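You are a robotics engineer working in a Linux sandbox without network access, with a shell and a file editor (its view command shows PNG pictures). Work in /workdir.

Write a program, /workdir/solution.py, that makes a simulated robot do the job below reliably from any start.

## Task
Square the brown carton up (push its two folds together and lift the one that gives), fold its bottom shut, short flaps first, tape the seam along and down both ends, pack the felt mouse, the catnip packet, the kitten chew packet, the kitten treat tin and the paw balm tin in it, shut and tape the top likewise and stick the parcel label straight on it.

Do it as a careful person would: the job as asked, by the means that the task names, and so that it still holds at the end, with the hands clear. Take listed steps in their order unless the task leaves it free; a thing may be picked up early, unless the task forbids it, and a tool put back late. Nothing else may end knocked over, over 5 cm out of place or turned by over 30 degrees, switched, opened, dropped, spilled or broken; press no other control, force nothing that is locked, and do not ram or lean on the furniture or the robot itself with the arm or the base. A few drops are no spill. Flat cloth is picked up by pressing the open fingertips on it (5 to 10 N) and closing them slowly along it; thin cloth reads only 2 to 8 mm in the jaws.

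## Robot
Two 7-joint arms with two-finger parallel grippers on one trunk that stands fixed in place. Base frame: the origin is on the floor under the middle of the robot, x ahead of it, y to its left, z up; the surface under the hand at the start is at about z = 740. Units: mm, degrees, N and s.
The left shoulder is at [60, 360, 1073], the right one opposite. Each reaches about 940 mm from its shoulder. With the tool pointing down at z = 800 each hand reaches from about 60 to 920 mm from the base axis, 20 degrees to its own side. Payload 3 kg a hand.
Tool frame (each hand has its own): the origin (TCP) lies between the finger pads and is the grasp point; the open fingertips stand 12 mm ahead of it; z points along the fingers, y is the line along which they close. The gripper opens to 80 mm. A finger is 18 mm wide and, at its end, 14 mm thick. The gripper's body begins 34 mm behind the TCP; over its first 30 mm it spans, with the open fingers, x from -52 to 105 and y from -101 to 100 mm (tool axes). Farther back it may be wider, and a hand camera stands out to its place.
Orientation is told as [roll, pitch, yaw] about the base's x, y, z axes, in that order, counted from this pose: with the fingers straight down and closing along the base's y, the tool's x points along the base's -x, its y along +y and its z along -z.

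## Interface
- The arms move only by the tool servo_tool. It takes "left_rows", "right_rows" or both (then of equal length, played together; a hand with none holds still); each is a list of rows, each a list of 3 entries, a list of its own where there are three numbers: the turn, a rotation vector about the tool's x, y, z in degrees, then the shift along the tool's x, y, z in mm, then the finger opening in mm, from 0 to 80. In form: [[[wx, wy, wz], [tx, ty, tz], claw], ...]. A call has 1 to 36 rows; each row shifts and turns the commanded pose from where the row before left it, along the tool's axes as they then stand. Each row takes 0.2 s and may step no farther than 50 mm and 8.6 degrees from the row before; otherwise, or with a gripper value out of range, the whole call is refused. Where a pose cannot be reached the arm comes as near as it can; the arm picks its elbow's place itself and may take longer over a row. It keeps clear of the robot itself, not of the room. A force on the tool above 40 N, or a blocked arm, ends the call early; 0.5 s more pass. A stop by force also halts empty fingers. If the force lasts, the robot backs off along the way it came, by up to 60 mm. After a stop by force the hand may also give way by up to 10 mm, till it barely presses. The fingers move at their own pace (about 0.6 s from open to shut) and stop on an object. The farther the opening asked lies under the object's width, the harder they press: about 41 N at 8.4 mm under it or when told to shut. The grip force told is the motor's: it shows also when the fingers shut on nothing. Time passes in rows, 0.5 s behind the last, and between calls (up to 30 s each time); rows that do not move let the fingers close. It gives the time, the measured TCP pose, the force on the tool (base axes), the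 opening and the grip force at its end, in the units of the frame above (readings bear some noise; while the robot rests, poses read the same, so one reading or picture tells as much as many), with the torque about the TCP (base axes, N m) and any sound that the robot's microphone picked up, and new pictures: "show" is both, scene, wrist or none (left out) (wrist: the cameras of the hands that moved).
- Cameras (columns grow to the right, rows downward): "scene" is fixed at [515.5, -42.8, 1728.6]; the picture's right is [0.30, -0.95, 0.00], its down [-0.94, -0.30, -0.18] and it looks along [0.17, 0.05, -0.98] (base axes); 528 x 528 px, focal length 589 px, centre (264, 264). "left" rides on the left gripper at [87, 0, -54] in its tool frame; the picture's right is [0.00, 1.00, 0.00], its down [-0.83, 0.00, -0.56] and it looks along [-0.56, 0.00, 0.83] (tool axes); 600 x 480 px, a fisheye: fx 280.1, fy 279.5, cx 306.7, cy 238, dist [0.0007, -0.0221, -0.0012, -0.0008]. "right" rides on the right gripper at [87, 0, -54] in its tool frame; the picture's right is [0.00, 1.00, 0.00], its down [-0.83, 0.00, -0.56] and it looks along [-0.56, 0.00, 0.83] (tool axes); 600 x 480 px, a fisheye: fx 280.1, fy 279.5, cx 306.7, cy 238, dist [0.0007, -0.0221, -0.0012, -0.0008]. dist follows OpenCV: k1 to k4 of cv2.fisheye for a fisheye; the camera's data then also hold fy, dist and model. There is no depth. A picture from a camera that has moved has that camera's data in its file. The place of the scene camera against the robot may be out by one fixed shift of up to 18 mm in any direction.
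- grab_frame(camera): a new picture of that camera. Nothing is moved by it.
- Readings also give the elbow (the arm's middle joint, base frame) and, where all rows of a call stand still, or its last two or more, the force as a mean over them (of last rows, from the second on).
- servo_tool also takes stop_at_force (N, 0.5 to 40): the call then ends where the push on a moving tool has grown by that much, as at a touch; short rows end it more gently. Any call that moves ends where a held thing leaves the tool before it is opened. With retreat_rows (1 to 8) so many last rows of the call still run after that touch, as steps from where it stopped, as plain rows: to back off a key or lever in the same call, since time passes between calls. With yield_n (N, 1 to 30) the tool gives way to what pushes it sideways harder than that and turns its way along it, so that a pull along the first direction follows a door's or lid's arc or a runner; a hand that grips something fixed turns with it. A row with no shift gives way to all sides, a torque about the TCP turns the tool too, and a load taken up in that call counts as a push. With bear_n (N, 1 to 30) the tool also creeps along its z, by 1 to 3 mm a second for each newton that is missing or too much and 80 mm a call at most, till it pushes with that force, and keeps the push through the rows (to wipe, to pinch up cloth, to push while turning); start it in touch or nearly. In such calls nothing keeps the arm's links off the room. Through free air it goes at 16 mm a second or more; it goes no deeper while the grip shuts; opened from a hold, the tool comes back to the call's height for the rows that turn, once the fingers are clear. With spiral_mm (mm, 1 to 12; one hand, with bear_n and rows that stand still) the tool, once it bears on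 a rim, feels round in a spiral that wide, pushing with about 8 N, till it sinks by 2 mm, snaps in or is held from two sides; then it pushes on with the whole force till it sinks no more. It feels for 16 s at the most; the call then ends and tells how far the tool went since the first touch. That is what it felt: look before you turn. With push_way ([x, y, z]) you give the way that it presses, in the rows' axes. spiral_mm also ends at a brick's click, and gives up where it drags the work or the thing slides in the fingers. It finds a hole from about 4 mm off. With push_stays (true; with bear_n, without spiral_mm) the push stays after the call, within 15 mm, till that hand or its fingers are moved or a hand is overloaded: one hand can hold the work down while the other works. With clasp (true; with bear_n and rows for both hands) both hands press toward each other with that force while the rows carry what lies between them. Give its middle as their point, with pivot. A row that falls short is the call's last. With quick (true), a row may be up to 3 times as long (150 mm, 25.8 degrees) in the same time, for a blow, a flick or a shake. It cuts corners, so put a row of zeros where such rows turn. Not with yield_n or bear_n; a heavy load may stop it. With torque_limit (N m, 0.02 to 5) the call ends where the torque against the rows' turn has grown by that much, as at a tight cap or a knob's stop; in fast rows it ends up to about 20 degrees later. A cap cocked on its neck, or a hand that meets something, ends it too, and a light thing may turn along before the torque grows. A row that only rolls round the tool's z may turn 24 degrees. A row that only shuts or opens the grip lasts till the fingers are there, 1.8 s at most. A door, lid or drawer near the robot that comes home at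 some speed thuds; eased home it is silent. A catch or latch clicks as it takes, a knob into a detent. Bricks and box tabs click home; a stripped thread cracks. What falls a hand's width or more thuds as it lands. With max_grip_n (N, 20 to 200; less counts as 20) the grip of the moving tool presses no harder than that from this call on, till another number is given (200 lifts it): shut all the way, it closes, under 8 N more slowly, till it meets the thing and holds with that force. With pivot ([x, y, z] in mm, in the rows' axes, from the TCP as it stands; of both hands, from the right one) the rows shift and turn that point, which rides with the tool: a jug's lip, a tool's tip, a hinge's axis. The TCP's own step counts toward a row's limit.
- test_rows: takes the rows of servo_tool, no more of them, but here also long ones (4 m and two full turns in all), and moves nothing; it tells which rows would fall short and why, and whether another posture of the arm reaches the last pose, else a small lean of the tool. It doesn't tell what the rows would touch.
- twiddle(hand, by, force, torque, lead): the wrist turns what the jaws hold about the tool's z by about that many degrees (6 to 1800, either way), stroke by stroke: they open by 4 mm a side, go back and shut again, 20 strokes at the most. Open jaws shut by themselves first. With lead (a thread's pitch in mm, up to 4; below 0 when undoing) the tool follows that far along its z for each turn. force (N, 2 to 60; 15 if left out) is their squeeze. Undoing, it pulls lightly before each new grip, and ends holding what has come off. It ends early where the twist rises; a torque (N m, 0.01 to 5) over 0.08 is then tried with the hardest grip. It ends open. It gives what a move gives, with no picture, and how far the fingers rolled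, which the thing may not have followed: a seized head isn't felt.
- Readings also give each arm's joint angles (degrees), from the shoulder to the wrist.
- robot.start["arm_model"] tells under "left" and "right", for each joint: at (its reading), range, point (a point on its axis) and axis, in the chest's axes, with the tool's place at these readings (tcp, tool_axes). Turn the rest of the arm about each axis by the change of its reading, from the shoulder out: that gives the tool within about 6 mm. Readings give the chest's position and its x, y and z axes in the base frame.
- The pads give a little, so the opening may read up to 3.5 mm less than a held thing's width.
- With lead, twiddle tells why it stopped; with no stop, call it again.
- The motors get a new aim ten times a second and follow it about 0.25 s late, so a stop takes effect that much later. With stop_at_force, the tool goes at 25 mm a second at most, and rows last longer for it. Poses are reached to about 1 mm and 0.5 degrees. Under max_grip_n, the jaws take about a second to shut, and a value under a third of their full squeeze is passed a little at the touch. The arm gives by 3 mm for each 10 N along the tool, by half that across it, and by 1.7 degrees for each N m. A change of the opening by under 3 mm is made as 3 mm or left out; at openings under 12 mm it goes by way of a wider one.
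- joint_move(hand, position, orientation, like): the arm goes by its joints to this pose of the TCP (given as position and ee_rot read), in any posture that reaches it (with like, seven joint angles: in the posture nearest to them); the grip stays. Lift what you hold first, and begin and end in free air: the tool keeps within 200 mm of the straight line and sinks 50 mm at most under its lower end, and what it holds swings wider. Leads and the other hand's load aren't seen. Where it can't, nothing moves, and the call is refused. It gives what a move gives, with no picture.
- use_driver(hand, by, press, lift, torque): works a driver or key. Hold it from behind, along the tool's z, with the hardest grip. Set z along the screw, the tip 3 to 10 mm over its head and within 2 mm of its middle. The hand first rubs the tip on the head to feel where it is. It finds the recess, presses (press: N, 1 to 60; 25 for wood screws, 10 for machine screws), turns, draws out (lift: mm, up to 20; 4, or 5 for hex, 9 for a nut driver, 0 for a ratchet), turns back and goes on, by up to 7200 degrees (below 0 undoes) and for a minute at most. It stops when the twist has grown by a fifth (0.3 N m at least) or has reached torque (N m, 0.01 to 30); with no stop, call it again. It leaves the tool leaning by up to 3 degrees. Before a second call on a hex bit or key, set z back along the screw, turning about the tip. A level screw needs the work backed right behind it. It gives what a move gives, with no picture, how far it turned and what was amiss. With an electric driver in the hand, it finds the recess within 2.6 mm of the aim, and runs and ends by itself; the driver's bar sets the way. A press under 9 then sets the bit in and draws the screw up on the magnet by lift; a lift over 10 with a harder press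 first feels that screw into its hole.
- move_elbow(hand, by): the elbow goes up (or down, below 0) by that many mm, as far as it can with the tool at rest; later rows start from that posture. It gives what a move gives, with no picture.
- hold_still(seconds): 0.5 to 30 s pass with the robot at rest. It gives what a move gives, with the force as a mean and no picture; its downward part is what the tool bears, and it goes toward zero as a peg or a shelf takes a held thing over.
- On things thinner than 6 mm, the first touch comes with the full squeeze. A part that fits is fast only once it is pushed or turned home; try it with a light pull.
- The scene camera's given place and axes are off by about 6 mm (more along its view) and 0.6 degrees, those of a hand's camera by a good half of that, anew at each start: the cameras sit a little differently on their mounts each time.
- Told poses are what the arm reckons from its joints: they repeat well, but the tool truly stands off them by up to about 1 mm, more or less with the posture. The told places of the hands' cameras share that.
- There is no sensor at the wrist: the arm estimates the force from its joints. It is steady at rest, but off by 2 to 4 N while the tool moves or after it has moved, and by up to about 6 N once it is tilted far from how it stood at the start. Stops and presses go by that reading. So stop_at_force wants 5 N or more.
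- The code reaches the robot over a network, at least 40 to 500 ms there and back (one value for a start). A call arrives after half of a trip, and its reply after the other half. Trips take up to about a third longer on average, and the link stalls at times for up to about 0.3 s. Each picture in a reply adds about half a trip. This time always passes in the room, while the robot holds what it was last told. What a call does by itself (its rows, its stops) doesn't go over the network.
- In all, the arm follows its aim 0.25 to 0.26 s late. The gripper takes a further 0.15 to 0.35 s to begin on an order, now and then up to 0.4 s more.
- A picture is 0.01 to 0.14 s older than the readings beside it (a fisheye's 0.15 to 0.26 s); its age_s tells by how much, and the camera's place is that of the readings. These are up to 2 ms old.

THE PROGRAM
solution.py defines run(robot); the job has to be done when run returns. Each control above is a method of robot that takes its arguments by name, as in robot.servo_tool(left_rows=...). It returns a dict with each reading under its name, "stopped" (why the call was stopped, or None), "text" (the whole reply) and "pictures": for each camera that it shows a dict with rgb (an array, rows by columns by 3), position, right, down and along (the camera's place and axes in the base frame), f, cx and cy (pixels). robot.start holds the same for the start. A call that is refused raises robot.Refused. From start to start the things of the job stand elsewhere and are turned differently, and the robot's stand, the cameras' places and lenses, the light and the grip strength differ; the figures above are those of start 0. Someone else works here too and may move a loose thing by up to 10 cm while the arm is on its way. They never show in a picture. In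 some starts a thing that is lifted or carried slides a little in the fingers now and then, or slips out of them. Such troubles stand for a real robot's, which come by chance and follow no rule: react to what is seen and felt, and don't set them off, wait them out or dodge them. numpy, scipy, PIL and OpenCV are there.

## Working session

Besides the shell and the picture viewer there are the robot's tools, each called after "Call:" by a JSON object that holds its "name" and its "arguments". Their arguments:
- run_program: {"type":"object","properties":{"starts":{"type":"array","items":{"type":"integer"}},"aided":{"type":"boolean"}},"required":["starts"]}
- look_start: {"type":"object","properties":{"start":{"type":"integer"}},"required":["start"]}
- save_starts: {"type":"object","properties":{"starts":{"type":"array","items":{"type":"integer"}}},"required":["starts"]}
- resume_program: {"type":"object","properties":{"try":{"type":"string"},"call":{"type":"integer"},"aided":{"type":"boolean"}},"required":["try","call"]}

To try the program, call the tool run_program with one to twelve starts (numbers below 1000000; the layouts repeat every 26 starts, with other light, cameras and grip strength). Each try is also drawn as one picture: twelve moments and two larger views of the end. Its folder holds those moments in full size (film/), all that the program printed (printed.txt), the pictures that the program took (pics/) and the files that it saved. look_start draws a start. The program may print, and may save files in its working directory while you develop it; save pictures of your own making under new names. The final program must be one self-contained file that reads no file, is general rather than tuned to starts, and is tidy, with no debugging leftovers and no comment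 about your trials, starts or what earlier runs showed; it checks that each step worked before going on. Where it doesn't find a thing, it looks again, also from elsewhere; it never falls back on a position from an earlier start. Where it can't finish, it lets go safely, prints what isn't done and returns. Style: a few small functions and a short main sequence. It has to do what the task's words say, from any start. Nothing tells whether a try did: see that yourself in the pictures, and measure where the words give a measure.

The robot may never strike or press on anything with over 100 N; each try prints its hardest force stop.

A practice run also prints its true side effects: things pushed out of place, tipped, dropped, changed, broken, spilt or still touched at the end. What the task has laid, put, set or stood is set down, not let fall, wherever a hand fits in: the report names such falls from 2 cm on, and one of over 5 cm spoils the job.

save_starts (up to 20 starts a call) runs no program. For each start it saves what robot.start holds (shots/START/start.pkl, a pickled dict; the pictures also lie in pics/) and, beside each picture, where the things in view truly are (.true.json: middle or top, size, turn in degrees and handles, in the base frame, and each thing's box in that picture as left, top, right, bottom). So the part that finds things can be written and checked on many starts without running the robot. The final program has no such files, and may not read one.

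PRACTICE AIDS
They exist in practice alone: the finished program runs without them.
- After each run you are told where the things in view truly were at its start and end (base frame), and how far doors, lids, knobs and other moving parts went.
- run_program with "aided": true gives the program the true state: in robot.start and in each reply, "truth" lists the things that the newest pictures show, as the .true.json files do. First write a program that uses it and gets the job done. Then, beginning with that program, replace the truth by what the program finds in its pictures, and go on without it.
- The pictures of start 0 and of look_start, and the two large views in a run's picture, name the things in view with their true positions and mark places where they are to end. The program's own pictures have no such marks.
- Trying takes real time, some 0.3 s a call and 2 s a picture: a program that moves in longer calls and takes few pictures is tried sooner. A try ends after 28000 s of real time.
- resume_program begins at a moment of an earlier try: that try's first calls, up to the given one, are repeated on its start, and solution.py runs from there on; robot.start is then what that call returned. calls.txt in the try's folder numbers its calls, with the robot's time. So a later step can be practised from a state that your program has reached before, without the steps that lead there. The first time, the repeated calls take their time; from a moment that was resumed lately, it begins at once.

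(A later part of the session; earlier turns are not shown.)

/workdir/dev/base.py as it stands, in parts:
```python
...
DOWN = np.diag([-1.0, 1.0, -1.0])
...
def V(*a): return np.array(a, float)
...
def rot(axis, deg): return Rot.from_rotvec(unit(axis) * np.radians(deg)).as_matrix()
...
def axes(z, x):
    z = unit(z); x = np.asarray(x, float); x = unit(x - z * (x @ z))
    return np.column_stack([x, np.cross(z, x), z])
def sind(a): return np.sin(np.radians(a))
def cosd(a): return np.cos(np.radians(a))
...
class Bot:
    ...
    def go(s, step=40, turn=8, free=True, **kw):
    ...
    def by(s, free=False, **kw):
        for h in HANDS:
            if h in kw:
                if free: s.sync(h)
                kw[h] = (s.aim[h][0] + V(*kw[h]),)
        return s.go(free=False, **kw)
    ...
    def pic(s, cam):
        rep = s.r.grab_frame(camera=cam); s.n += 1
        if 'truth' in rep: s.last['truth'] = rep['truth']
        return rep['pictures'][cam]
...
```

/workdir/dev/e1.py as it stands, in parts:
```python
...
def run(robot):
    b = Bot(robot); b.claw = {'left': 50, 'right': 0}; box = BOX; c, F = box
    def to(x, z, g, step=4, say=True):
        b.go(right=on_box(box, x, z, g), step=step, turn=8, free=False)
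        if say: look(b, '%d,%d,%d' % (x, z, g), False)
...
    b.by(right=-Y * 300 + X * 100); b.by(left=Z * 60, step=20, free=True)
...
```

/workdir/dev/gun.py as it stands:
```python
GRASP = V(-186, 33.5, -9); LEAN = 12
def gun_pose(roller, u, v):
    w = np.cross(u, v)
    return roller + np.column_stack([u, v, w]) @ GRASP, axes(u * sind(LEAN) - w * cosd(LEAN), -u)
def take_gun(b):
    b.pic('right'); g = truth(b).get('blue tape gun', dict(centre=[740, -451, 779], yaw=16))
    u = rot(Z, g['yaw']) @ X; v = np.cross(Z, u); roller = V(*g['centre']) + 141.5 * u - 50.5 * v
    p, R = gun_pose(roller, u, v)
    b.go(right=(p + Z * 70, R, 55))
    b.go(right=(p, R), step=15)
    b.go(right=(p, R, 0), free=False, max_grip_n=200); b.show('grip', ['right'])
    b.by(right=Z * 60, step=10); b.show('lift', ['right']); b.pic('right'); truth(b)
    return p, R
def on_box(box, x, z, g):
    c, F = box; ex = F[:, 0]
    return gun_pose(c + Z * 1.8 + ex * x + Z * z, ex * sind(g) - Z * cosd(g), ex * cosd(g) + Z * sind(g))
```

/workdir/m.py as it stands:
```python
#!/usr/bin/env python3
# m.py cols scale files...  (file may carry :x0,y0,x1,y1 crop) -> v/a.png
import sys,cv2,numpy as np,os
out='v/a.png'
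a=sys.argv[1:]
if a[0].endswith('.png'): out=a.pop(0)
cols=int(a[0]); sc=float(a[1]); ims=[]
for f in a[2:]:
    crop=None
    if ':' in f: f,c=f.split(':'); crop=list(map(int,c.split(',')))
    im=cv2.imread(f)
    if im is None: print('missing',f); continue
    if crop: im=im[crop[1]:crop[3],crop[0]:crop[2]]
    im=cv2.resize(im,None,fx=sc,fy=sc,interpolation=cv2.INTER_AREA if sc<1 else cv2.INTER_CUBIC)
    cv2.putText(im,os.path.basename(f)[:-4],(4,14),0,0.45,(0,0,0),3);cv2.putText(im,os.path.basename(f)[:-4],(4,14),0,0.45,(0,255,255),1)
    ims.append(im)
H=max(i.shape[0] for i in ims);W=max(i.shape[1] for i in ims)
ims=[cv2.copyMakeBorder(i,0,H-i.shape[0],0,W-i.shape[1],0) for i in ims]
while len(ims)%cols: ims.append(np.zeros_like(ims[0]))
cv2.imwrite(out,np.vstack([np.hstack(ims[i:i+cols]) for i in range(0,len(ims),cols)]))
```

Call:
{"name": "resume_program", "arguments": {"try": "025_start104", "call": 77, "aided": true}}

```text
start 104: the program ran to its end; ended at 221 s after 22 calls; force stops 0; side effects: gift gun is still touched; picture: runs/035_start104/film.png
truly, at the start (base frame, mm): brown carton middle [666.0, -18.0, 742.0], turned -90.0 degrees; felt mouse middle [661.0, 173.0, 762.0], turned 0.0 degrees; brown carton inside top [627.0, -18.0, 828.0], turned -90.0 degrees; catnip packet middle [836.0, 313.0, 766.0], turned -88.0 degrees; kitten chew packet middle [752.0, 315.0, 767.0], turned -93.0 degrees; kitten treat tin middle [836.0, 193.0, 771.0], turned -90.0 degrees; paw balm tin middle [756.0, 215.0, 764.0], turned -90.0 degrees; parcel label middle [583.0, 297.0, 825.0], turned -90.0 degrees; label feeder middle [609.0, 297.0, 787.0], turned -90.0 degrees; goods board middle [700.0, 255.0, 745.0], turned -90.0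 degrees; brown carton back bottom flap middle [576.0, -188.0, 752.0], turned to 0.0 degrees (shut 90.0, open 0.0); brown carton front bottom flap middle [577.0, -18.0, 742.0], turned to 0.0 degrees (shut 90.0, open 0.0); brown carton left bottom flap middle [581.0, 7.0, 749.0], turned to 0.0 degrees (shut 90.0, open 0.0); brown carton back wall middle [665.0, -188.0, 752.0], turned to 178.0 degrees (shut 90.0, open 0.0); brown carton left wall middle [666.0, 7.0, 749.0], turned to 2.0 degrees (shut 90.0, open 0.0); tea towel middle [450.0, 702.0, 882.0], its own corners [[283.0, 815.0, 880.0], [285.0, 811.0, 882.0], [292.0, 812.0, 883.0], [296.0, 812.0, 886.0]], 27% lying open
truly, at the end (base frame, mm): felt mouse middle [661.0, 173.0, 762.0], turned 0.0 degrees; brown carton inside top [579.0, -35.0, 911.0], turned -3.0 degrees; catnip packet middle [836.0, 313.0, 766.0], turned -88.0 degrees; kitten chew packet middle [752.0, 315.0, 767.0], turned -93.0 degrees; kitten treat tin middle [836.0, 193.0, 771.0], turned -90.0 degrees; paw balm tin middle [756.0, 215.0, 764.0], turned -90.0 degrees; parcel label middle [583.0, 297.0, 825.0], turned -90.0 degrees; blue tape gun middle [705.0, -343.0, 1126.0], turned 177.0 degrees; brown carton right bottom flap middle [651.0, -38.0, 913.0], turned to 90.0 degrees (shut 90.0, open 0.0); brown carton right wall middle [694.0, -41.0, 871.0], turned to 87.7 degrees (shut 90.0, open 0.0); brown carton back bottom flap middle [588.0, 8.0, 917.0], turned to 90.3 degrees (shut 90.0, open 0.0); brown carton front bottom flap middle [577.0, -79.0, 917.0], turned to 90.3 degrees (shut 90.0, open 0.0); brown carton back wall middle [590.0, 51.0, 871.0], turned to 92.3 degrees (shut 90.0, open 0.0); brown carton right top flap middle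 [694.0, -42.0, 787.0], turned to -0.0 degrees (shut 90.0, open 0.0); brown carton back top flap middle [590.0, 51.0, 783.0], turned to -0.4 degrees (shut 90.0, open 0.0); carton leaflet middle [997.0, -78.0, 873.0], turned -93.0 degrees
truly, parts that move: brown carton back bottom flap turns from 90 (shut) to 0 (open) degrees: 0 at the start, 0 to 90.3 on the way, 90.3 at the end; brown carton front bottom flap turns from 90 (shut) to 0 (open) degrees: 0 at the start, 0 to 90.3 on the way, 90.3 at the end; brown carton left bottom flap turns from 90 (shut) to 0 (open) degrees: 0 at the start, 0 to 90 on the way, 90 at the end; brown carton back wall turns from 90 (shut) to 0 (open) degrees: 178 at the start, 92.3 to 178 on the way, 92.3 at the end; brown carton left wall turns from 90 (shut) to 0 (open) degrees: 2 at the start, 2 to 87.7 on the way, 87.7 at the end; brown carton right bottom flap turns from 90 (shut) to 0 (open) degrees: 90 at the start, 90 to 90 on the way, 90 at the end; brown carton left top flap turns from 90 (shut) to 0 (open) degrees: 0 at the start, 0 to 0 on the way, 0 at the end; brown carton right wall turns from 90 (shut) to 0 (open) degrees: 87.7 at the start, 87.7 to 87.7 on the way, 87.7 at the end
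   #3 NOTE heard: rip
104,10,0 #3 roller[104.9  -0.1  13.6] F[0.8 0.5 6.7] M[-0.38, 0.13, 0.13] w22.0 L[-7.3  0.5 29.2]
104,22,0 #4 roller[104.3   0.3  21.2] F[-1.1  0.6 -3.2] M[-0.29, 0.04, -0.08] w22.0 L[-7.4  0.4 29. ]
   #6 NOTE heard: snap
135,-50,-5 #6 roller[135.4  -0.5 -50.2] F[-0.5  1.2 -3.8] M[-0.21, 0.01, -0.11] w22.0 L[-8.   0.7 30. ]
110,-50,-5 #7 roller[116.1  -1.  -51.4] F[ 3.7  1.  -2.5] M[-0.39, -0.71, -0.1] w22.9 L[-8.1  1.2 29.7]
110,-35,-5 #8 roller[115.7  -1.5 -36.5] F[ 3.7  0.  -1.5] M[-0.54, -0.61, -0.08] w22.9 L[-8.   0.9 29.7]
110,-20,-5 #9 roller[115.5  -1.4 -20.8] F[ 2.2  0.2 -3.9] M[-0.21, -0.51, -0.09] w22.9 L[-7.9  1.  29.6]
110,-35,-5 #10 roller[115.6  -0.9 -35.9] F[4.2 0.5 0.3] M[-0.66, -0.52, 0.17] w22.9 L[-7.8  1.  29.8]
110,-50,-5 #11 roller[115.7  -0.9 -51.5] F[ 4.  -0.5 -1.6] M[-0.38, -0.52, 0.18] w22.9 L[-7.7  0.8 29.3]
140,-50,-5 #12 roller[139.4  -0.2 -50.1] F[ 0.7  0.9 -2.6] M[-0.47, -0.09, -0.01] w22.0 L[-8.   0.3 29.7]
   #15 NOTE heard: rip
100,10,-5 #15 roller[98.2 -0.7 15. ] F[1.4 1.5 7.6] M[-0.41, 0.36, 0.05] w22.0 L[-6.8  0.7 29.1]
   #16 NOTE heard: rip
50,10,-10 #16 roller[48.   0.2 13.9] F[1.6 1.7 7.8] M[-0.52, 0.26, 0.06] w22.0 L[-6.8  0.7 28.9]
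50,30,-10 #17 roller[49.4 -0.4 29.6] F[ 0.2  0.5 -2.4] M[-0.22, -0.02, 0.03] w22.0 L[-7.4  0.8 29.8]
   #18 NOTE heard: snap
```

```bash
cd /workdir && ./m.py 1 1.2 $(ls runs/035_start104/pics/*_left.png | tail -1)
```

```text
(no output)
```

View /workdir/v/a.png

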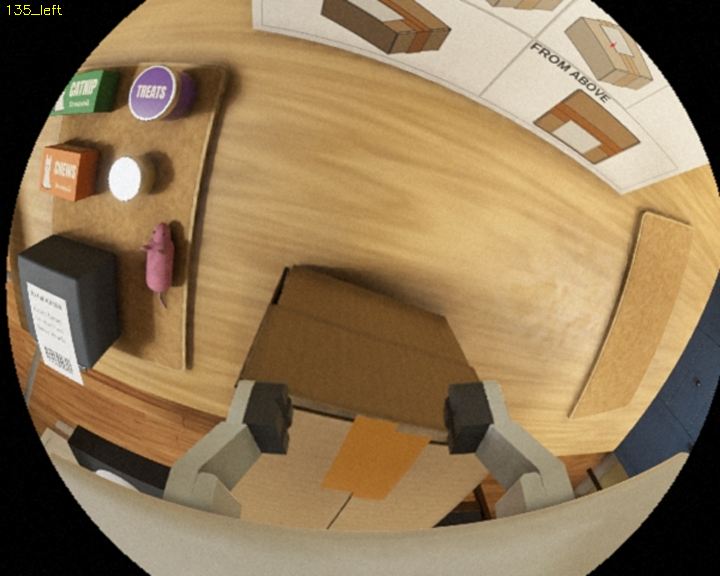

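```bash
cd /workdir
tail -1 runs/035_start104/calls.txt; python3 - <<'EOF'
s=open('/workdir/dev/e1.py').read()
s=s[:s.index("    to(140, 30")]+'''    R = F @ axes(-Z * cosd(25) - Y * sind(25), Y); tip = c + F @ V(50, 66, 1.8) - R @ V(-9, 0, 12)
    b.go(left=(tip + Z * 30, R)); b.go(left=(tip - Z * 4, R), step=6)
    to(-150, 60, 40, 40, False); to(-140, -15, 55, 20, False); to(-110, -15, 55); to(-110, -30, 55); to(-110, -50, 55); to(-110, -30, 55); to(-110, -15, 55); to(-150, -15, 55, 20); to(-170, 110, 20, 30)
    b.by(right=-Y * 300 + X * 100); b.by(left=Z * 60, step=20, free=True)
    b.go(left=(c + V(-170, 0, 60), rot(Y, -15) @ DOWN)); b.pic('left')
'''
open('/workdir/dev/e1.py','w').write(s)
EOF
cat dev/base.py dev/sq.py dev/fl.py dev/gun.py dev/e1.py > solution.py
```

```text
99 221.0 s grab_frame
```

Call:
{"name": "resume_program", "arguments": {"try": "035_start104", "call": 99, "aided": true}}

```text
start 104: the program ran to its end; ended at 255 s after 15 calls; force stops 0; side effects: gift gun is still touched; picture: runs/036_start104/film.png
truly, at the start (base frame, mm): brown carton middle [666.0, -18.0, 742.0], turned -90.0 degrees; felt mouse middle [661.0, 173.0, 762.0], turned 0.0 degrees; brown carton inside top [627.0, -18.0, 828.0], turned -90.0 degrees; catnip packet middle [836.0, 313.0, 766.0], turned -88.0 degrees; kitten chew packet middle [752.0, 315.0, 767.0], turned -93.0 degrees; kitten treat tin middle [836.0, 193.0, 771.0], turned -90.0 degrees; paw balm tin middle [756.0, 215.0, 764.0], turned -90.0 degrees; parcel label middle [583.0, 297.0, 825.0], turned -90.0 degrees; label feeder middle [609.0, 297.0, 787.0], turned -90.0 degrees; goods board middle [700.0, 255.0, 745.0], turned -90.0 degrees; brown carton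 back bottom flap middle [576.0, -188.0, 752.0], turned to 0.0 degrees (shut 90.0, open 0.0); brown carton front bottom flap middle [577.0, -18.0, 742.0], turned to 0.0 degrees (shut 90.0, open 0.0); brown carton left bottom flap middle [581.0, 7.0, 749.0], turned to 0.0 degrees (shut 90.0, open 0.0); brown carton back wall middle [665.0, -188.0, 752.0], turned to 178.0 degrees (shut 90.0, open 0.0); brown carton left wall middle [666.0, 7.0, 749.0], turned to 2.0 degrees (shut 90.0, open 0.0); tea towel middle [450.0, 702.0, 882.0], its own corners [[283.0, 815.0, 880.0], [285.0, 811.0, 882.0], [292.0, 812.0, 883.0], [296.0, 812.0, 886.0]], 27% lying open
truly, at the end (base frame, mm): brown carton middle [576.0, -121.0, 871.0], turned -3.0 degrees; felt mouse middle [661.0, 173.0, 762.0], turned 0.0 degrees; brown carton inside top [580.0, -34.0, 911.0], turned -3.0 degrees; catnip packet middle [836.0, 313.0, 766.0], turned -88.0 degrees; kitten chew packet middle [752.0, 315.0, 767.0], turned -93.0 degrees; kitten treat tin middle [836.0, 193.0, 771.0], turned -90.0 degrees; paw balm tin middle [756.0, 215.0, 764.0], turned -90.0 degrees; parcel label middle [583.0, 297.0, 825.0], turned -90.0 degrees; blue tape gun middle [512.0, -329.0, 1175.0], turned -1.0 degrees; brown carton left wall middle [471.0, -29.0, 871.0], turned to 87.7 degrees (shut 90.0, open 0.0); brown carton left bottom flap middle [514.0, -33.0, 913.0], turned to 89.9 degrees (shut 90.0, open 0.0); brown carton front bottom flap middle [578.0, -78.0, 917.0], turned to 90.2 degrees (shut 90.0, open 0.0); brown carton back bottom flap middle [588.0, 9.0, 917.0], turned to 90.2 degrees (shut 90.0, open 0.0); brown carton left top flap middle [471.0, -29.0, 787.0], turned to 0.0 degrees (shut 90.0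, open 0.0); brown carton back wall middle [590.0, 52.0, 871.0], turned to 92.3 degrees (shut 90.0, open 0.0); brown carton right bottom flap middle [652.0, -36.0, 913.0], turned to 89.9 degrees (shut 90.0, open 0.0)
truly, parts that move: brown carton back bottom flap turns from 90 (shut) to 0 (open) degrees: 0 at the start, 0 to 90.3 on the way, 90.2 at the end; brown carton front bottom flap turns from 90 (shut) to 0 (open) degrees: 0 at the start, 0 to 90.3 on the way, 90.2 at the end; brown carton left bottom flap turns from 90 (shut) to 0 (open) degrees: 0 at the start, 0 to 90 on the way, 89.9 at the end; brown carton back wall turns from 90 (shut) to 0 (open) degrees: 178 at the start, 92.3 to 178 on the way, 92.3 at the end; brown carton left wall turns from 90 (shut) to 0 (open) degrees: 2 at the start, 2 to 87.7 on the way, 87.7 at the end; brown carton right bottom flap turns from 90 (shut) to 0 (open) degrees: 90 at the start, 89.9 to 90 on the way, 89.9 at the end; brown carton left top flap turns from 90 (shut) to 0 (open) degrees: 0 at the start, 0 to 0 on the way, 0 at the end; brown carton right wall turns from 90 (shut) to 0 (open) degrees: 87.7 at the start, 87.7 to 87.7 on the way, 87.7 at the end
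   #5 NOTE heard: rip
-110,-15,55 #5 roller[-113.7   -1.5  -14.3] F[-4.2  1.2 -1.5] M[-0.55, 0.78, -0.04] w23.9 L[-6.9 -0.5 23.1]
-110,-30,55 #6 roller[-113.4   -1.2  -29.3] F[-2.2  1.5 -1.9] M[-0.38, 0.69, 0.08] w23.9 L[-7.  -0.2 23.2]
-110,-50,55 #7 roller[-113.3   -1.3  -48.3] F[-0.9  2.6 -2.3] M[-0.24, 0.4, 0.06] w23.9 L[-6.8 -0.3 23. ]
-110,-30,55 #8 roller[-113.6   -1.6  -29.4] F[-1.8  0.1 -3. ] M[-0.29, 0.49, -0.03] w23.9 L[-6.8  0.1 22.9]
-110,-15,55 #9 roller[-113.2   -1.1  -13.9] F[-0.6  1.6 -3. ] M[-0.35, 0.49, 0.15] w23.9 L[-6.7 -0.1 22.9]
-150,-15,55 #10 roller[-153.1   -1.   -13.5] F[ 1.6  1.4 -1.6] M[-0.37, 0.25, 0.16] w23.9 L[-6.4 -0.1 23.3]
   #11 NOTE heard: snap
-170,110,20 #11 roller[-170.6   -0.8  112.6] F[-0.6  1.4 -2. ] M[-0.37, 0.05, -0.11] w22.9 L[-6.7  0.2 23.3]
```

```bash
cd /workdir && ./m.py 1 1.2 $(ls runs/036_start104/pics/*_left.png | tail -1)
```

```text
(no output)
```

View /workdir/v/a.png

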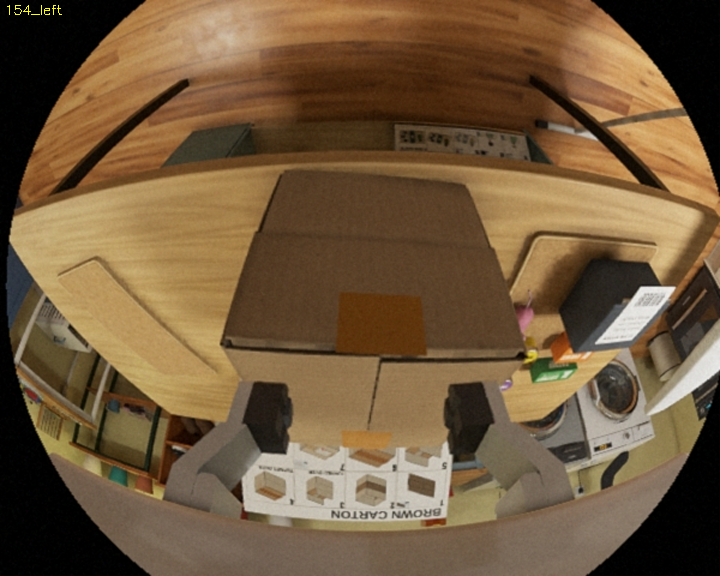

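```bash
cd /workdir && ls dev && wc -l dev/*.py
```

```text
base.py
cal.py
e1.py
fl.py
gun.py
sq.py
vis.py
   94 dev/base.py
   42 dev/cal.py
   22 dev/e1.py
   66 dev/fl.py
   16 dev/gun.py
   41 dev/sq.py
   29 dev/vis.py
  310 total
```

```bash
cd /workdir && cat dev/base.py dev/sq.py dev/fl.py dev/gun.py dev/e1.py
```

```text
import numpy as np, cv2, pickle, warnings
warnings.simplefilter('ignore')
from scipy.spatial.transform import Rotation as Rot
np.set_printoptions(precision=1, suppress=True, linewidth=200)
DOWN = np.diag([-1.0, 1.0, -1.0])
HANDS = ('left', 'right')
def V(*a): return np.array(a, float)
X, Y, Z = np.eye(3)
def unit(v): v = np.asarray(v, float); return v / np.linalg.norm(v)
def rot(axis, deg): return Rot.from_rotvec(unit(axis) * np.radians(deg)).as_matrix()
def rpy(r, p, y): return Rot.from_euler('xyz', [r, p, y], degrees=True).as_matrix() @ DOWN
def to_rpy(R): return Rot.from_matrix(R @ DOWN).as_euler('xyz', degrees=True)
def axes(z, x):
    z = unit(z); x = np.asarray(x, float); x = unit(x - z * (x @ z))
    return np.column_stack([x, np.cross(z, x), z])
def sind(a): return np.sin(np.radians(a))
def cosd(a): return np.cos(np.radians(a))
def line(a, b, n):
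    rv = Rot.from_matrix(a[1].T @ b[1]).as_rotvec()
    return [(a[0] + (b[0] - a[0]) * k / n, a[1] @ Rot.from_rotvec(rv * k / n).as_matrix()) for k in range(1, n + 1)]
def steps(a, b, step, turn):
    return max(1, int(np.ceil(np.linalg.norm(b[0] - a[0]) / step - 1e-6)), int(np.ceil(np.degrees(Rot.from_matrix(a[1].T @ b[1]).magnitude()) / turn - 1e-6)))
class Bot:
    def __init__(s, robot):
        s.r = robot; s.last = dict(robot.start); s.claw = {h: min(80, s.last[h + '_width']) for h in HANDS}
        s.aim = {h: s.pose(h) for h in HANDS}; s.n = 0
    def take(s, rep):
        s.last.update(rep); s.n += 1
        for l in rep.get('text', '').split('\n'):
            if l.strip() and not l.startswith(('clock', 'left_', 'right_', 'chest', 'stops so far', 'left joints', 'right joints')) and '.png' not in l: print('   #%d NOTE' % s.n, l[:240])
        return rep
    def pose(s, h): return V(*s.last[h + '_position']), rpy(*s.last[h + '_ee_rot'])
    def force(s, h): return V(*s.last[h + '_wrist_force'])
    def sync(s, *hs):
        for h in hs or HANDS: s.aim[h] = s.pose(h)
    def show(s, tag='', hs=HANDS):
        o = '%s #%d t=%.1f' % (tag, s.n, s.last['clock'])
        for h in hs:
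            o += '\n    %s p%s r%s F%s M%s w%.1f g%.0f q%s' % (h[0], V(*s.last[h + '_position']), V(*s.last[h + '_ee_rot']), s.force(h), s.last[h + '_moment'], s.last[h + '_width'], s.last[h + '_grip_force'], np.round(s.last[h + '_joint angles']))
        print(o)
    def play(s, paths, **kw):
        n = max(len(v) for v in paths.values())
        paths = {h: v + [v[-1]] * (n - len(v)) for h, v in paths.items()}
        for i in range(0, n, 36):
            a = {}
            for h, v in paths.items():
                rows = a[h + '_rows'] = []
                p, R = s.aim[h]
                for e in v[i:i + 36]:
                    q, Q = e[:2]
                    if len(e) > 2: s.claw[h] = e[2]
                    rows.append([Rot.from_matrix(R.T @ Q).as_rotvec(degrees=True).tolist(), (R.T @ (q - p)).tolist(), float(s.claw[h])])
                    p, R = q, Q
                s.aim[h] = (p, R)
            k = dict(kw)
            if i + 36 < n: k.pop('show', None)
            rep = s.take(s.r.servo_tool(**a, **k))
            if rep['stopped'] or 'bear_n' in kw or 'short' in rep['text']: s.sync(*paths)
            if rep['stopped'] or 'short' in rep['text']: break
        return rep
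    def go(s, step=40, turn=8, free=True, **kw):
        tg = {h: kw.pop(h) for h in HANDS if h in kw}
        if free: s.sync(*tg)
        end = {}
        for h, t in tg.items():
            p, R = s.aim[h]
            end[h] = (p if t[0] is None else V(*t[0]), R if len(t) < 2 or t[1] is None else t[1])
            if len(t) > 2: s.claw[h] = t[2]
        n = max(steps(s.aim[h], end[h], step, turn) for h in tg)
        return s.play({h: line(s.aim[h], end[h], n) for h in tg}, **kw)
    def by(s, free=False, **kw):
        for h in HANDS:
            if h in kw:
                if free: s.sync(h)
                kw[h] = (s.aim[h][0] + V(*kw[h]),)
        return s.go(free=False, **kw)
    def jump(s, h, p, R, like=None):
        kw = {'like': [float(v) for v in like]} if like is not None else {}
        s.take(s.r.joint_move(hand=h, position=[float(v) for v in p], orientation=to_rpy(R).tolist(), **kw)); s.sync(h)
    def pic(s, cam):
        rep = s.r.grab_frame(camera=cam); s.n += 1
        if 'truth' in rep: s.last['truth'] = rep['truth']
        return rep['pictures'][cam]
def truth(b, tag=''):
    T = {e['name']: e for e in b.last.get('truth', [])}
    o = []
    for k, e in T.items():
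        if k == 'brown carton': o.append('C%s y%d t%d' % ([int(v) for v in e['centre']], e['yaw'], e['tilt']))
        elif k.startswith('brown carton') and 'now' in e: o.append('%s:%.0f' % (''.join(w[0] for w in k.split()[2:]).upper(), e['now']))
        elif 'gun' in k and 'board' not in k: o.append('G%s y%d t%d' % ([int(v) for v in e['centre']], e['yaw'], e['tilt']))
    print(tag, 'TRUE', ' '.join(sorted(o)))
    return T
def brief(b, tag=''):
    print(tag, '#%d t=%.0f' % (b.n, b.last['clock']), *['%s%s F%s' % (h[0], b.pose(h)[0], b.force(h)) for h in HANDS])
T = 740.0
CARD = 3.6
def tool(side, e, tilt=0):  # side +1 left; camera outside
    return axes(-Z * cosd(tilt) - side * e * sind(tilt), side * e)
def at(p, R, up=0):   # finger's inner side face, `up` above its tip, lies at p
    return (p - R @ V(-9, 0, 12 - up), R)
def square(b, A, C, goal, top=122):
    """A, C: xy of folds. goal: xy of the squared tube's centre"""
    e = unit(np.r_[A - C, 0]); mid = np.r_[(A + C) / 2, T]
    RL, RR = tool(1, e), tool(-1, e)
    for z, gap, st in ((150, 10, 40), (14, 10, 40), (1.2, 10, 3)):
        b.go(left=at(mid + e * (195 + gap) + Z * z, RL) + (50,), right=at(mid - e * (195 + gap) + Z * z, RR) + (50,), step=st)
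    B0 = mid - e * 25
    B1 = np.r_[goal, T] - Y * 110
    yaw0 = np.degrees(np.arctan2(-e[0], e[1]))
    def state(al, be, f, sq, tl, tr):
        e = rot(Z, yaw0 * (1 - f)) @ Y
        B = B0 + (B1 - B0) * f + Z * CARD
        RL, RR = tool(1, e, tl), tool(-1, e, tr); out = CARD * sind(min(max(be, al), 90))
        a = B + 220 * (e * cosd(al) + Z * sind(al)) + RL[:, 0] * out; c = B + 170 * (-e * cosd(be) + Z * sind(be)) + RR[:, 0] * out
        return at(a - e * sq, RL, 2.4), at(c + e * sq, RR, 2.4)
    cur = [V(0, 0, 0, -10, 0, 0)]
    def to(k1, n, tag):
        S = [state(*(cur[0] + (V(*k1) - cur[0]) * i / n)) for i in range(1, n + 1)]; cur[0] = V(*k1)
        b.play({'left': [s[0] for s in S], 'right': [s[1] for s in S]}, show='scene'); brief(b, tag); truth(b)
    to((0, 0, 0, 12, 0, 0), 10, 'press')
    to((0, 4, 0, 13, 0, 0), 12, 'lift')
    to((0, 10, 0, 11, 0, 0), 8, 'lift')
    to((0, 20, 0, 7, 0, 0), 8, 'open')
    to((2, 35, 0.4, 4, 0, 0), 8, '37')
    to((2, 50, 1, 2, 5, 0), 10, '52')
    to((25, 60, 1, 1, 15, 5), 10, '85')
    to((58, 62, 1, 1, 18, 15), 12, '120')
    to((top - 78, 78, 1, 1, 32, 28), 10, 'top')
    to((58, 62, 1, 0, 18, 15), 10, '120')
    to((32, 74, 1, 0, 30, 15), 8, 'back')
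    to((7, 88, 1, 0, 38, 15), 8, 'back')
    b.by(left=Y * 12, right=-Y * 3 + Z * 2, step=2, show='scene'); brief(b, 'off'); truth(b)
    b.by(left=Y * 20 + Z * 120, step=30, show='scene'); brief(b, 'off'); truth(b)
    b.by(right=-Y * 40 + Z * 5, step=4, show='scene'); brief(b, 'off'); truth(b)
    b.by(right=-Y * 150 + Z * 120, step=40, show='scene'); brief(b, 'off'); truth(b)
FLAP, HALF_W, HALF_L = 86.5, 86.8, 111.8
def about(pose, H, axis, deg):
    Q = rot(axis, deg); return (H + Q @ (pose[0] - H), Q @ pose[1]) + tuple(pose[2:])
def see(b, cam, z):
    """-> centre at long hinge height, frame"""
    b.pic(cam); t = truth(b)
    W = {k: V(*e['centre']) for k, e in t.items() if k.endswith('wall')}
    c = t['brown carton']; phi = [e['now'] if 'back' not in k else 180 - e['now'] for k, e in t.items() if k.endswith('wall')]
    F = rot(Z, (c['yaw'] + 90) % 180 - 90); ctr = V(*c['centre'])
    if 'brown carton back wall' in W: ctr = (ctr + W['brown carton back wall']) / 2
    elif len(W) == 2: ctr = sum(W.values()) / 2
    else: print('   !! poor view'); return None
    print('    box', ctr, c['yaw'], phi[:1])
    return np.r_[ctr[:2], z], F
def arc(H, n, th, r=FLAP):
    u = Z * cosd(th) + n * sind(th)
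    return H + u * r + 1.8 * (Z * sind(th) - n * cosd(th))
def splay(b, hinge, F, by=55):
    b.by(left=-Z * 4, step=2)
    P0 = b.aim['left']; H = hinge - Z * 4
    out = list(np.linspace(0, by, 12)[1:]) + list(np.linspace(by, 0.6 * (by - 7), 5)[1:])
    b.play({'left': [about(P0, H, -F[:, 0], a) for a in out]}); brief(b, 'splayed')
    b.by(left=Z * 4, step=2)
    p, R = b.aim['left']
    b.play({'left': [(p, R, 30)] * 3 + line((p, R), (p - R[:, 2] * 70, R), 3)})
def roll(top):
    """(angle, press) along a press-and-roll fold"""
    return [(0, p) for p in (-20, -8, -2, 1, 3, 5)] + [(th, np.interp(th, [0, 14, 30, 50], [5, 4.5, 2, 0.5])) for th in (3, 6, 10, 15, 21, 28, 35, 45, 55, 65, 75, 85, 95, 104, 112) if th <= top]
def fold_short(b, box, end, top=112):
    c, F = box; ex, ey = F[:, 0], F[:, 1]; R = axes(-Z, ey); n = -end * ex
    H = c - n * HALF_L - Z * 4 + ey * 4
    def pose(th, press): return arc(H, n, th, FLAP - press) + Z * (12 + max(0, 15 * np.tan(np.radians(th - 90)) if th > 90 else 0)) - n * 3, R
    b.go(left=pose(0, -35) + (0,))
    b.play({'left': [pose(*k) for k in roll(top)]}); brief(b, 'short'); see(b, 'left', 0)
    b.play({'left': [pose(th, 0) for th in (95, 78, 62)] + [(pose(55, 0)[0] + Z * h, R) for h in (5, 40, 75)]})
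def shut(b, box, z):
    for end in (-1, 1):
        fold_short(b, box, end); box = see(b, 'left', z) or box
    c, F = box; ex, ey = F[:, 0], F[:, 1]; R = axes(-Z, ey)
    hold = c + ey * 14 + Z * (12 - 2.2 - 2)
    def push(th, press):
        dip = max(0, th - 35); Q = axes(ey * cosd(dip) - Z * sind(dip), Z)
        return arc(c - ey * HALF_W + ex * 45, ey, th, FLAP - press) + Q[:, 0] * 9, Q
    b.go(left=(hold + Z * 80, R, 80), right=push(0, -40) + (0,))
    b.play({'left': [(hold + Z * h, R, np.interp(h, [0, 12, 40], [62, 64, 80])) for h in np.linspace(80, 0, 11)[1:]]}); brief(b, 'hold'); box = see(b, 'left', z) or box
    c, F = box; ex, ey = F[:, 0], F[:, 1]
    b.play({'right': [push(*k) for k in roll(35)]}); brief(b, 'N35'); see(b, 'left', z); b.show()
    b.play({'left': [(b.aim['left'][0] + Z * h + ey * d, R) for h, d in ((10, 0), (25, 3), (45, 8), (70, 15), (100, 25), (130, 40))]}); see(b, 'left', z)
    b.play({'right': [push(th, 0.5) for th in np.linspace(35, 80, 7)[1:]], 'left': line(b.aim['left'], (c + V(-65, 100, 170), DOWN), 12)}); brief(b, 'N80'); see(b, 'left', z)
    def press(th):
        Q = axes(ey * sind(35) - Z * cosd(35), Z)
        return arc(c - ey * HALF_W + ex * 70, ey, th, 55) - Q @ V(-9, 0, 12), Q
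    b.play({'right': [push(th, 0) for th in (72, 64, 56, 48)] + line(push(48, 0), press(30), 6)[:0] + [(push(48, 0)[0] + V(0, -12, 14), push(48, 0)[1])]}); box = see(b, 'left', z) or box
    c, F = box; ex, ey = F[:, 0], F[:, 1]
    b.go(right=(press(35)[0] + Z * 25 - ey * 25, press(35)[1]))
    b.play({'right': [press(th) for th in (25, 35, 45, 55, 65, 75, 83, 88, 91, 94)]}); brief(b, 'N90'); box = see(b, 'left', z) or box
    c, F = box; ex, ey = F[:, 0], F[:, 1]; R = axes(-Z, -ex)
    H = c + ey * HALF_W - ex * 65
    def pose(th):
        p = arc(H, -ey, th, 62) if th > 0 else H + Z * 62 + ey * (1.8 - FLAP * sind(th))
        return p - ey * 25 + Z * 12, R
    b.go(left=(pose(-45)[0] + Z * 45, R, 50))
    b.go(left=pose(-45), step=15)
    b.play({'left': [pose(th) for th in np.linspace(-45, 90, 19)[1:]]}); brief(b, 'S90')
    b.by(left=-Z * 4, step=2); brief(b, 'S90'); see(b, 'left', z)
    b.by(right=Z * 40 - ey * 20, step=20); b.by(right=Z * 100 - ey * 150); see(b, 'right', z); b.show()
GRASP = V(-186, 33.5, -9); LEAN = 12
def gun_pose(roller, u, v):
    w = np.cross(u, v)
    return roller + np.column_stack([u, v, w]) @ GRASP, axes(u * sind(LEAN) - w * cosd(LEAN), -u)
def take_gun(b):
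    b.pic('right'); g = truth(b).get('blue tape gun', dict(centre=[740, -451, 779], yaw=16))
    u = rot(Z, g['yaw']) @ X; v = np.cross(Z, u); roller = V(*g['centre']) + 141.5 * u - 50.5 * v
    p, R = gun_pose(roller, u, v)
    b.go(right=(p + Z * 70, R, 55))
    b.go(right=(p, R), step=15)
    b.go(right=(p, R, 0), free=False, max_grip_n=200); b.show('grip', ['right'])
    b.by(right=Z * 60, step=10); b.show('lift', ['right']); b.pic('right'); truth(b)
    return p, R
def on_box(box, x, z, g):
    c, F = box; ex = F[:, 0]
    return gun_pose(c + Z * 1.8 + ex * x + Z * z, ex * sind(g) - Z * cosd(g), ex * cosd(g) + Z * sind(g))
def look(b, tag, pic=True):
    p, R = b.pose('right'); c, F = BOX
    z = R[:, 2]; x = R[:, 0]; u = -x * cosd(LEAN) + z * sind(LEAN); v = R[:, 1]; w = np.cross(u, v)
    r = F.T @ (p - np.column_stack([u, v, w]) @ GRASP - c) - Z * 1.8
    o = '%s #%d roller%s F%s M%s w%.1f L%s' % (tag, b.n, r, b.force('right'), b.last['right_moment'], b.last['right_width'], b.force('left'))
    if pic:
        b.pic('scene')
        for e in b.last['truth']:
            if e['name'] == 'blue tape gun': o += ' dG%s' % (np.column_stack([u, v, w]).T @ (V(*e['centre']) - p) + GRASP - V(-141.5, 50.5, 0))
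            elif 'tape' in e['name'] and 'gun' not in e['name']: print(e)
    print(o)
BOX = (V(582, -36.5, 916.5), rot(Z, -3))
def run(robot):
    b = Bot(robot); b.claw = {'left': 50, 'right': 0}; box = BOX; c, F = box
    def to(x, z, g, step=4, say=True):
        b.go(right=on_box(box, x, z, g), step=step, turn=8, free=False)
        if say: look(b, '%d,%d,%d' % (x, z, g), False)
    R = F @ axes(-Z * cosd(25) - Y * sind(25), Y); tip = c + F @ V(50, 66, 1.8) - R @ V(-9, 0, 12)
    b.go(left=(tip + Z * 30, R)); b.go(left=(tip - Z * 4, R), step=6)
    to(-150, 60, 40, 40, False); to(-140, -15, 55, 20, False); to(-110, -15, 55); to(-110, -30, 55); to(-110, -50, 55); to(-110, -30, 55); to(-110, -15, 55); to(-150, -15, 55, 20); to(-170, 110, 20, 30)
    b.by(right=-Y * 300 + X * 100); b.by(left=Z * 60, step=20, free=True)
    b.go(left=(c + V(-170, 0, 60), rot(Y, -15) @ DOWN)); b.pic('left')
```

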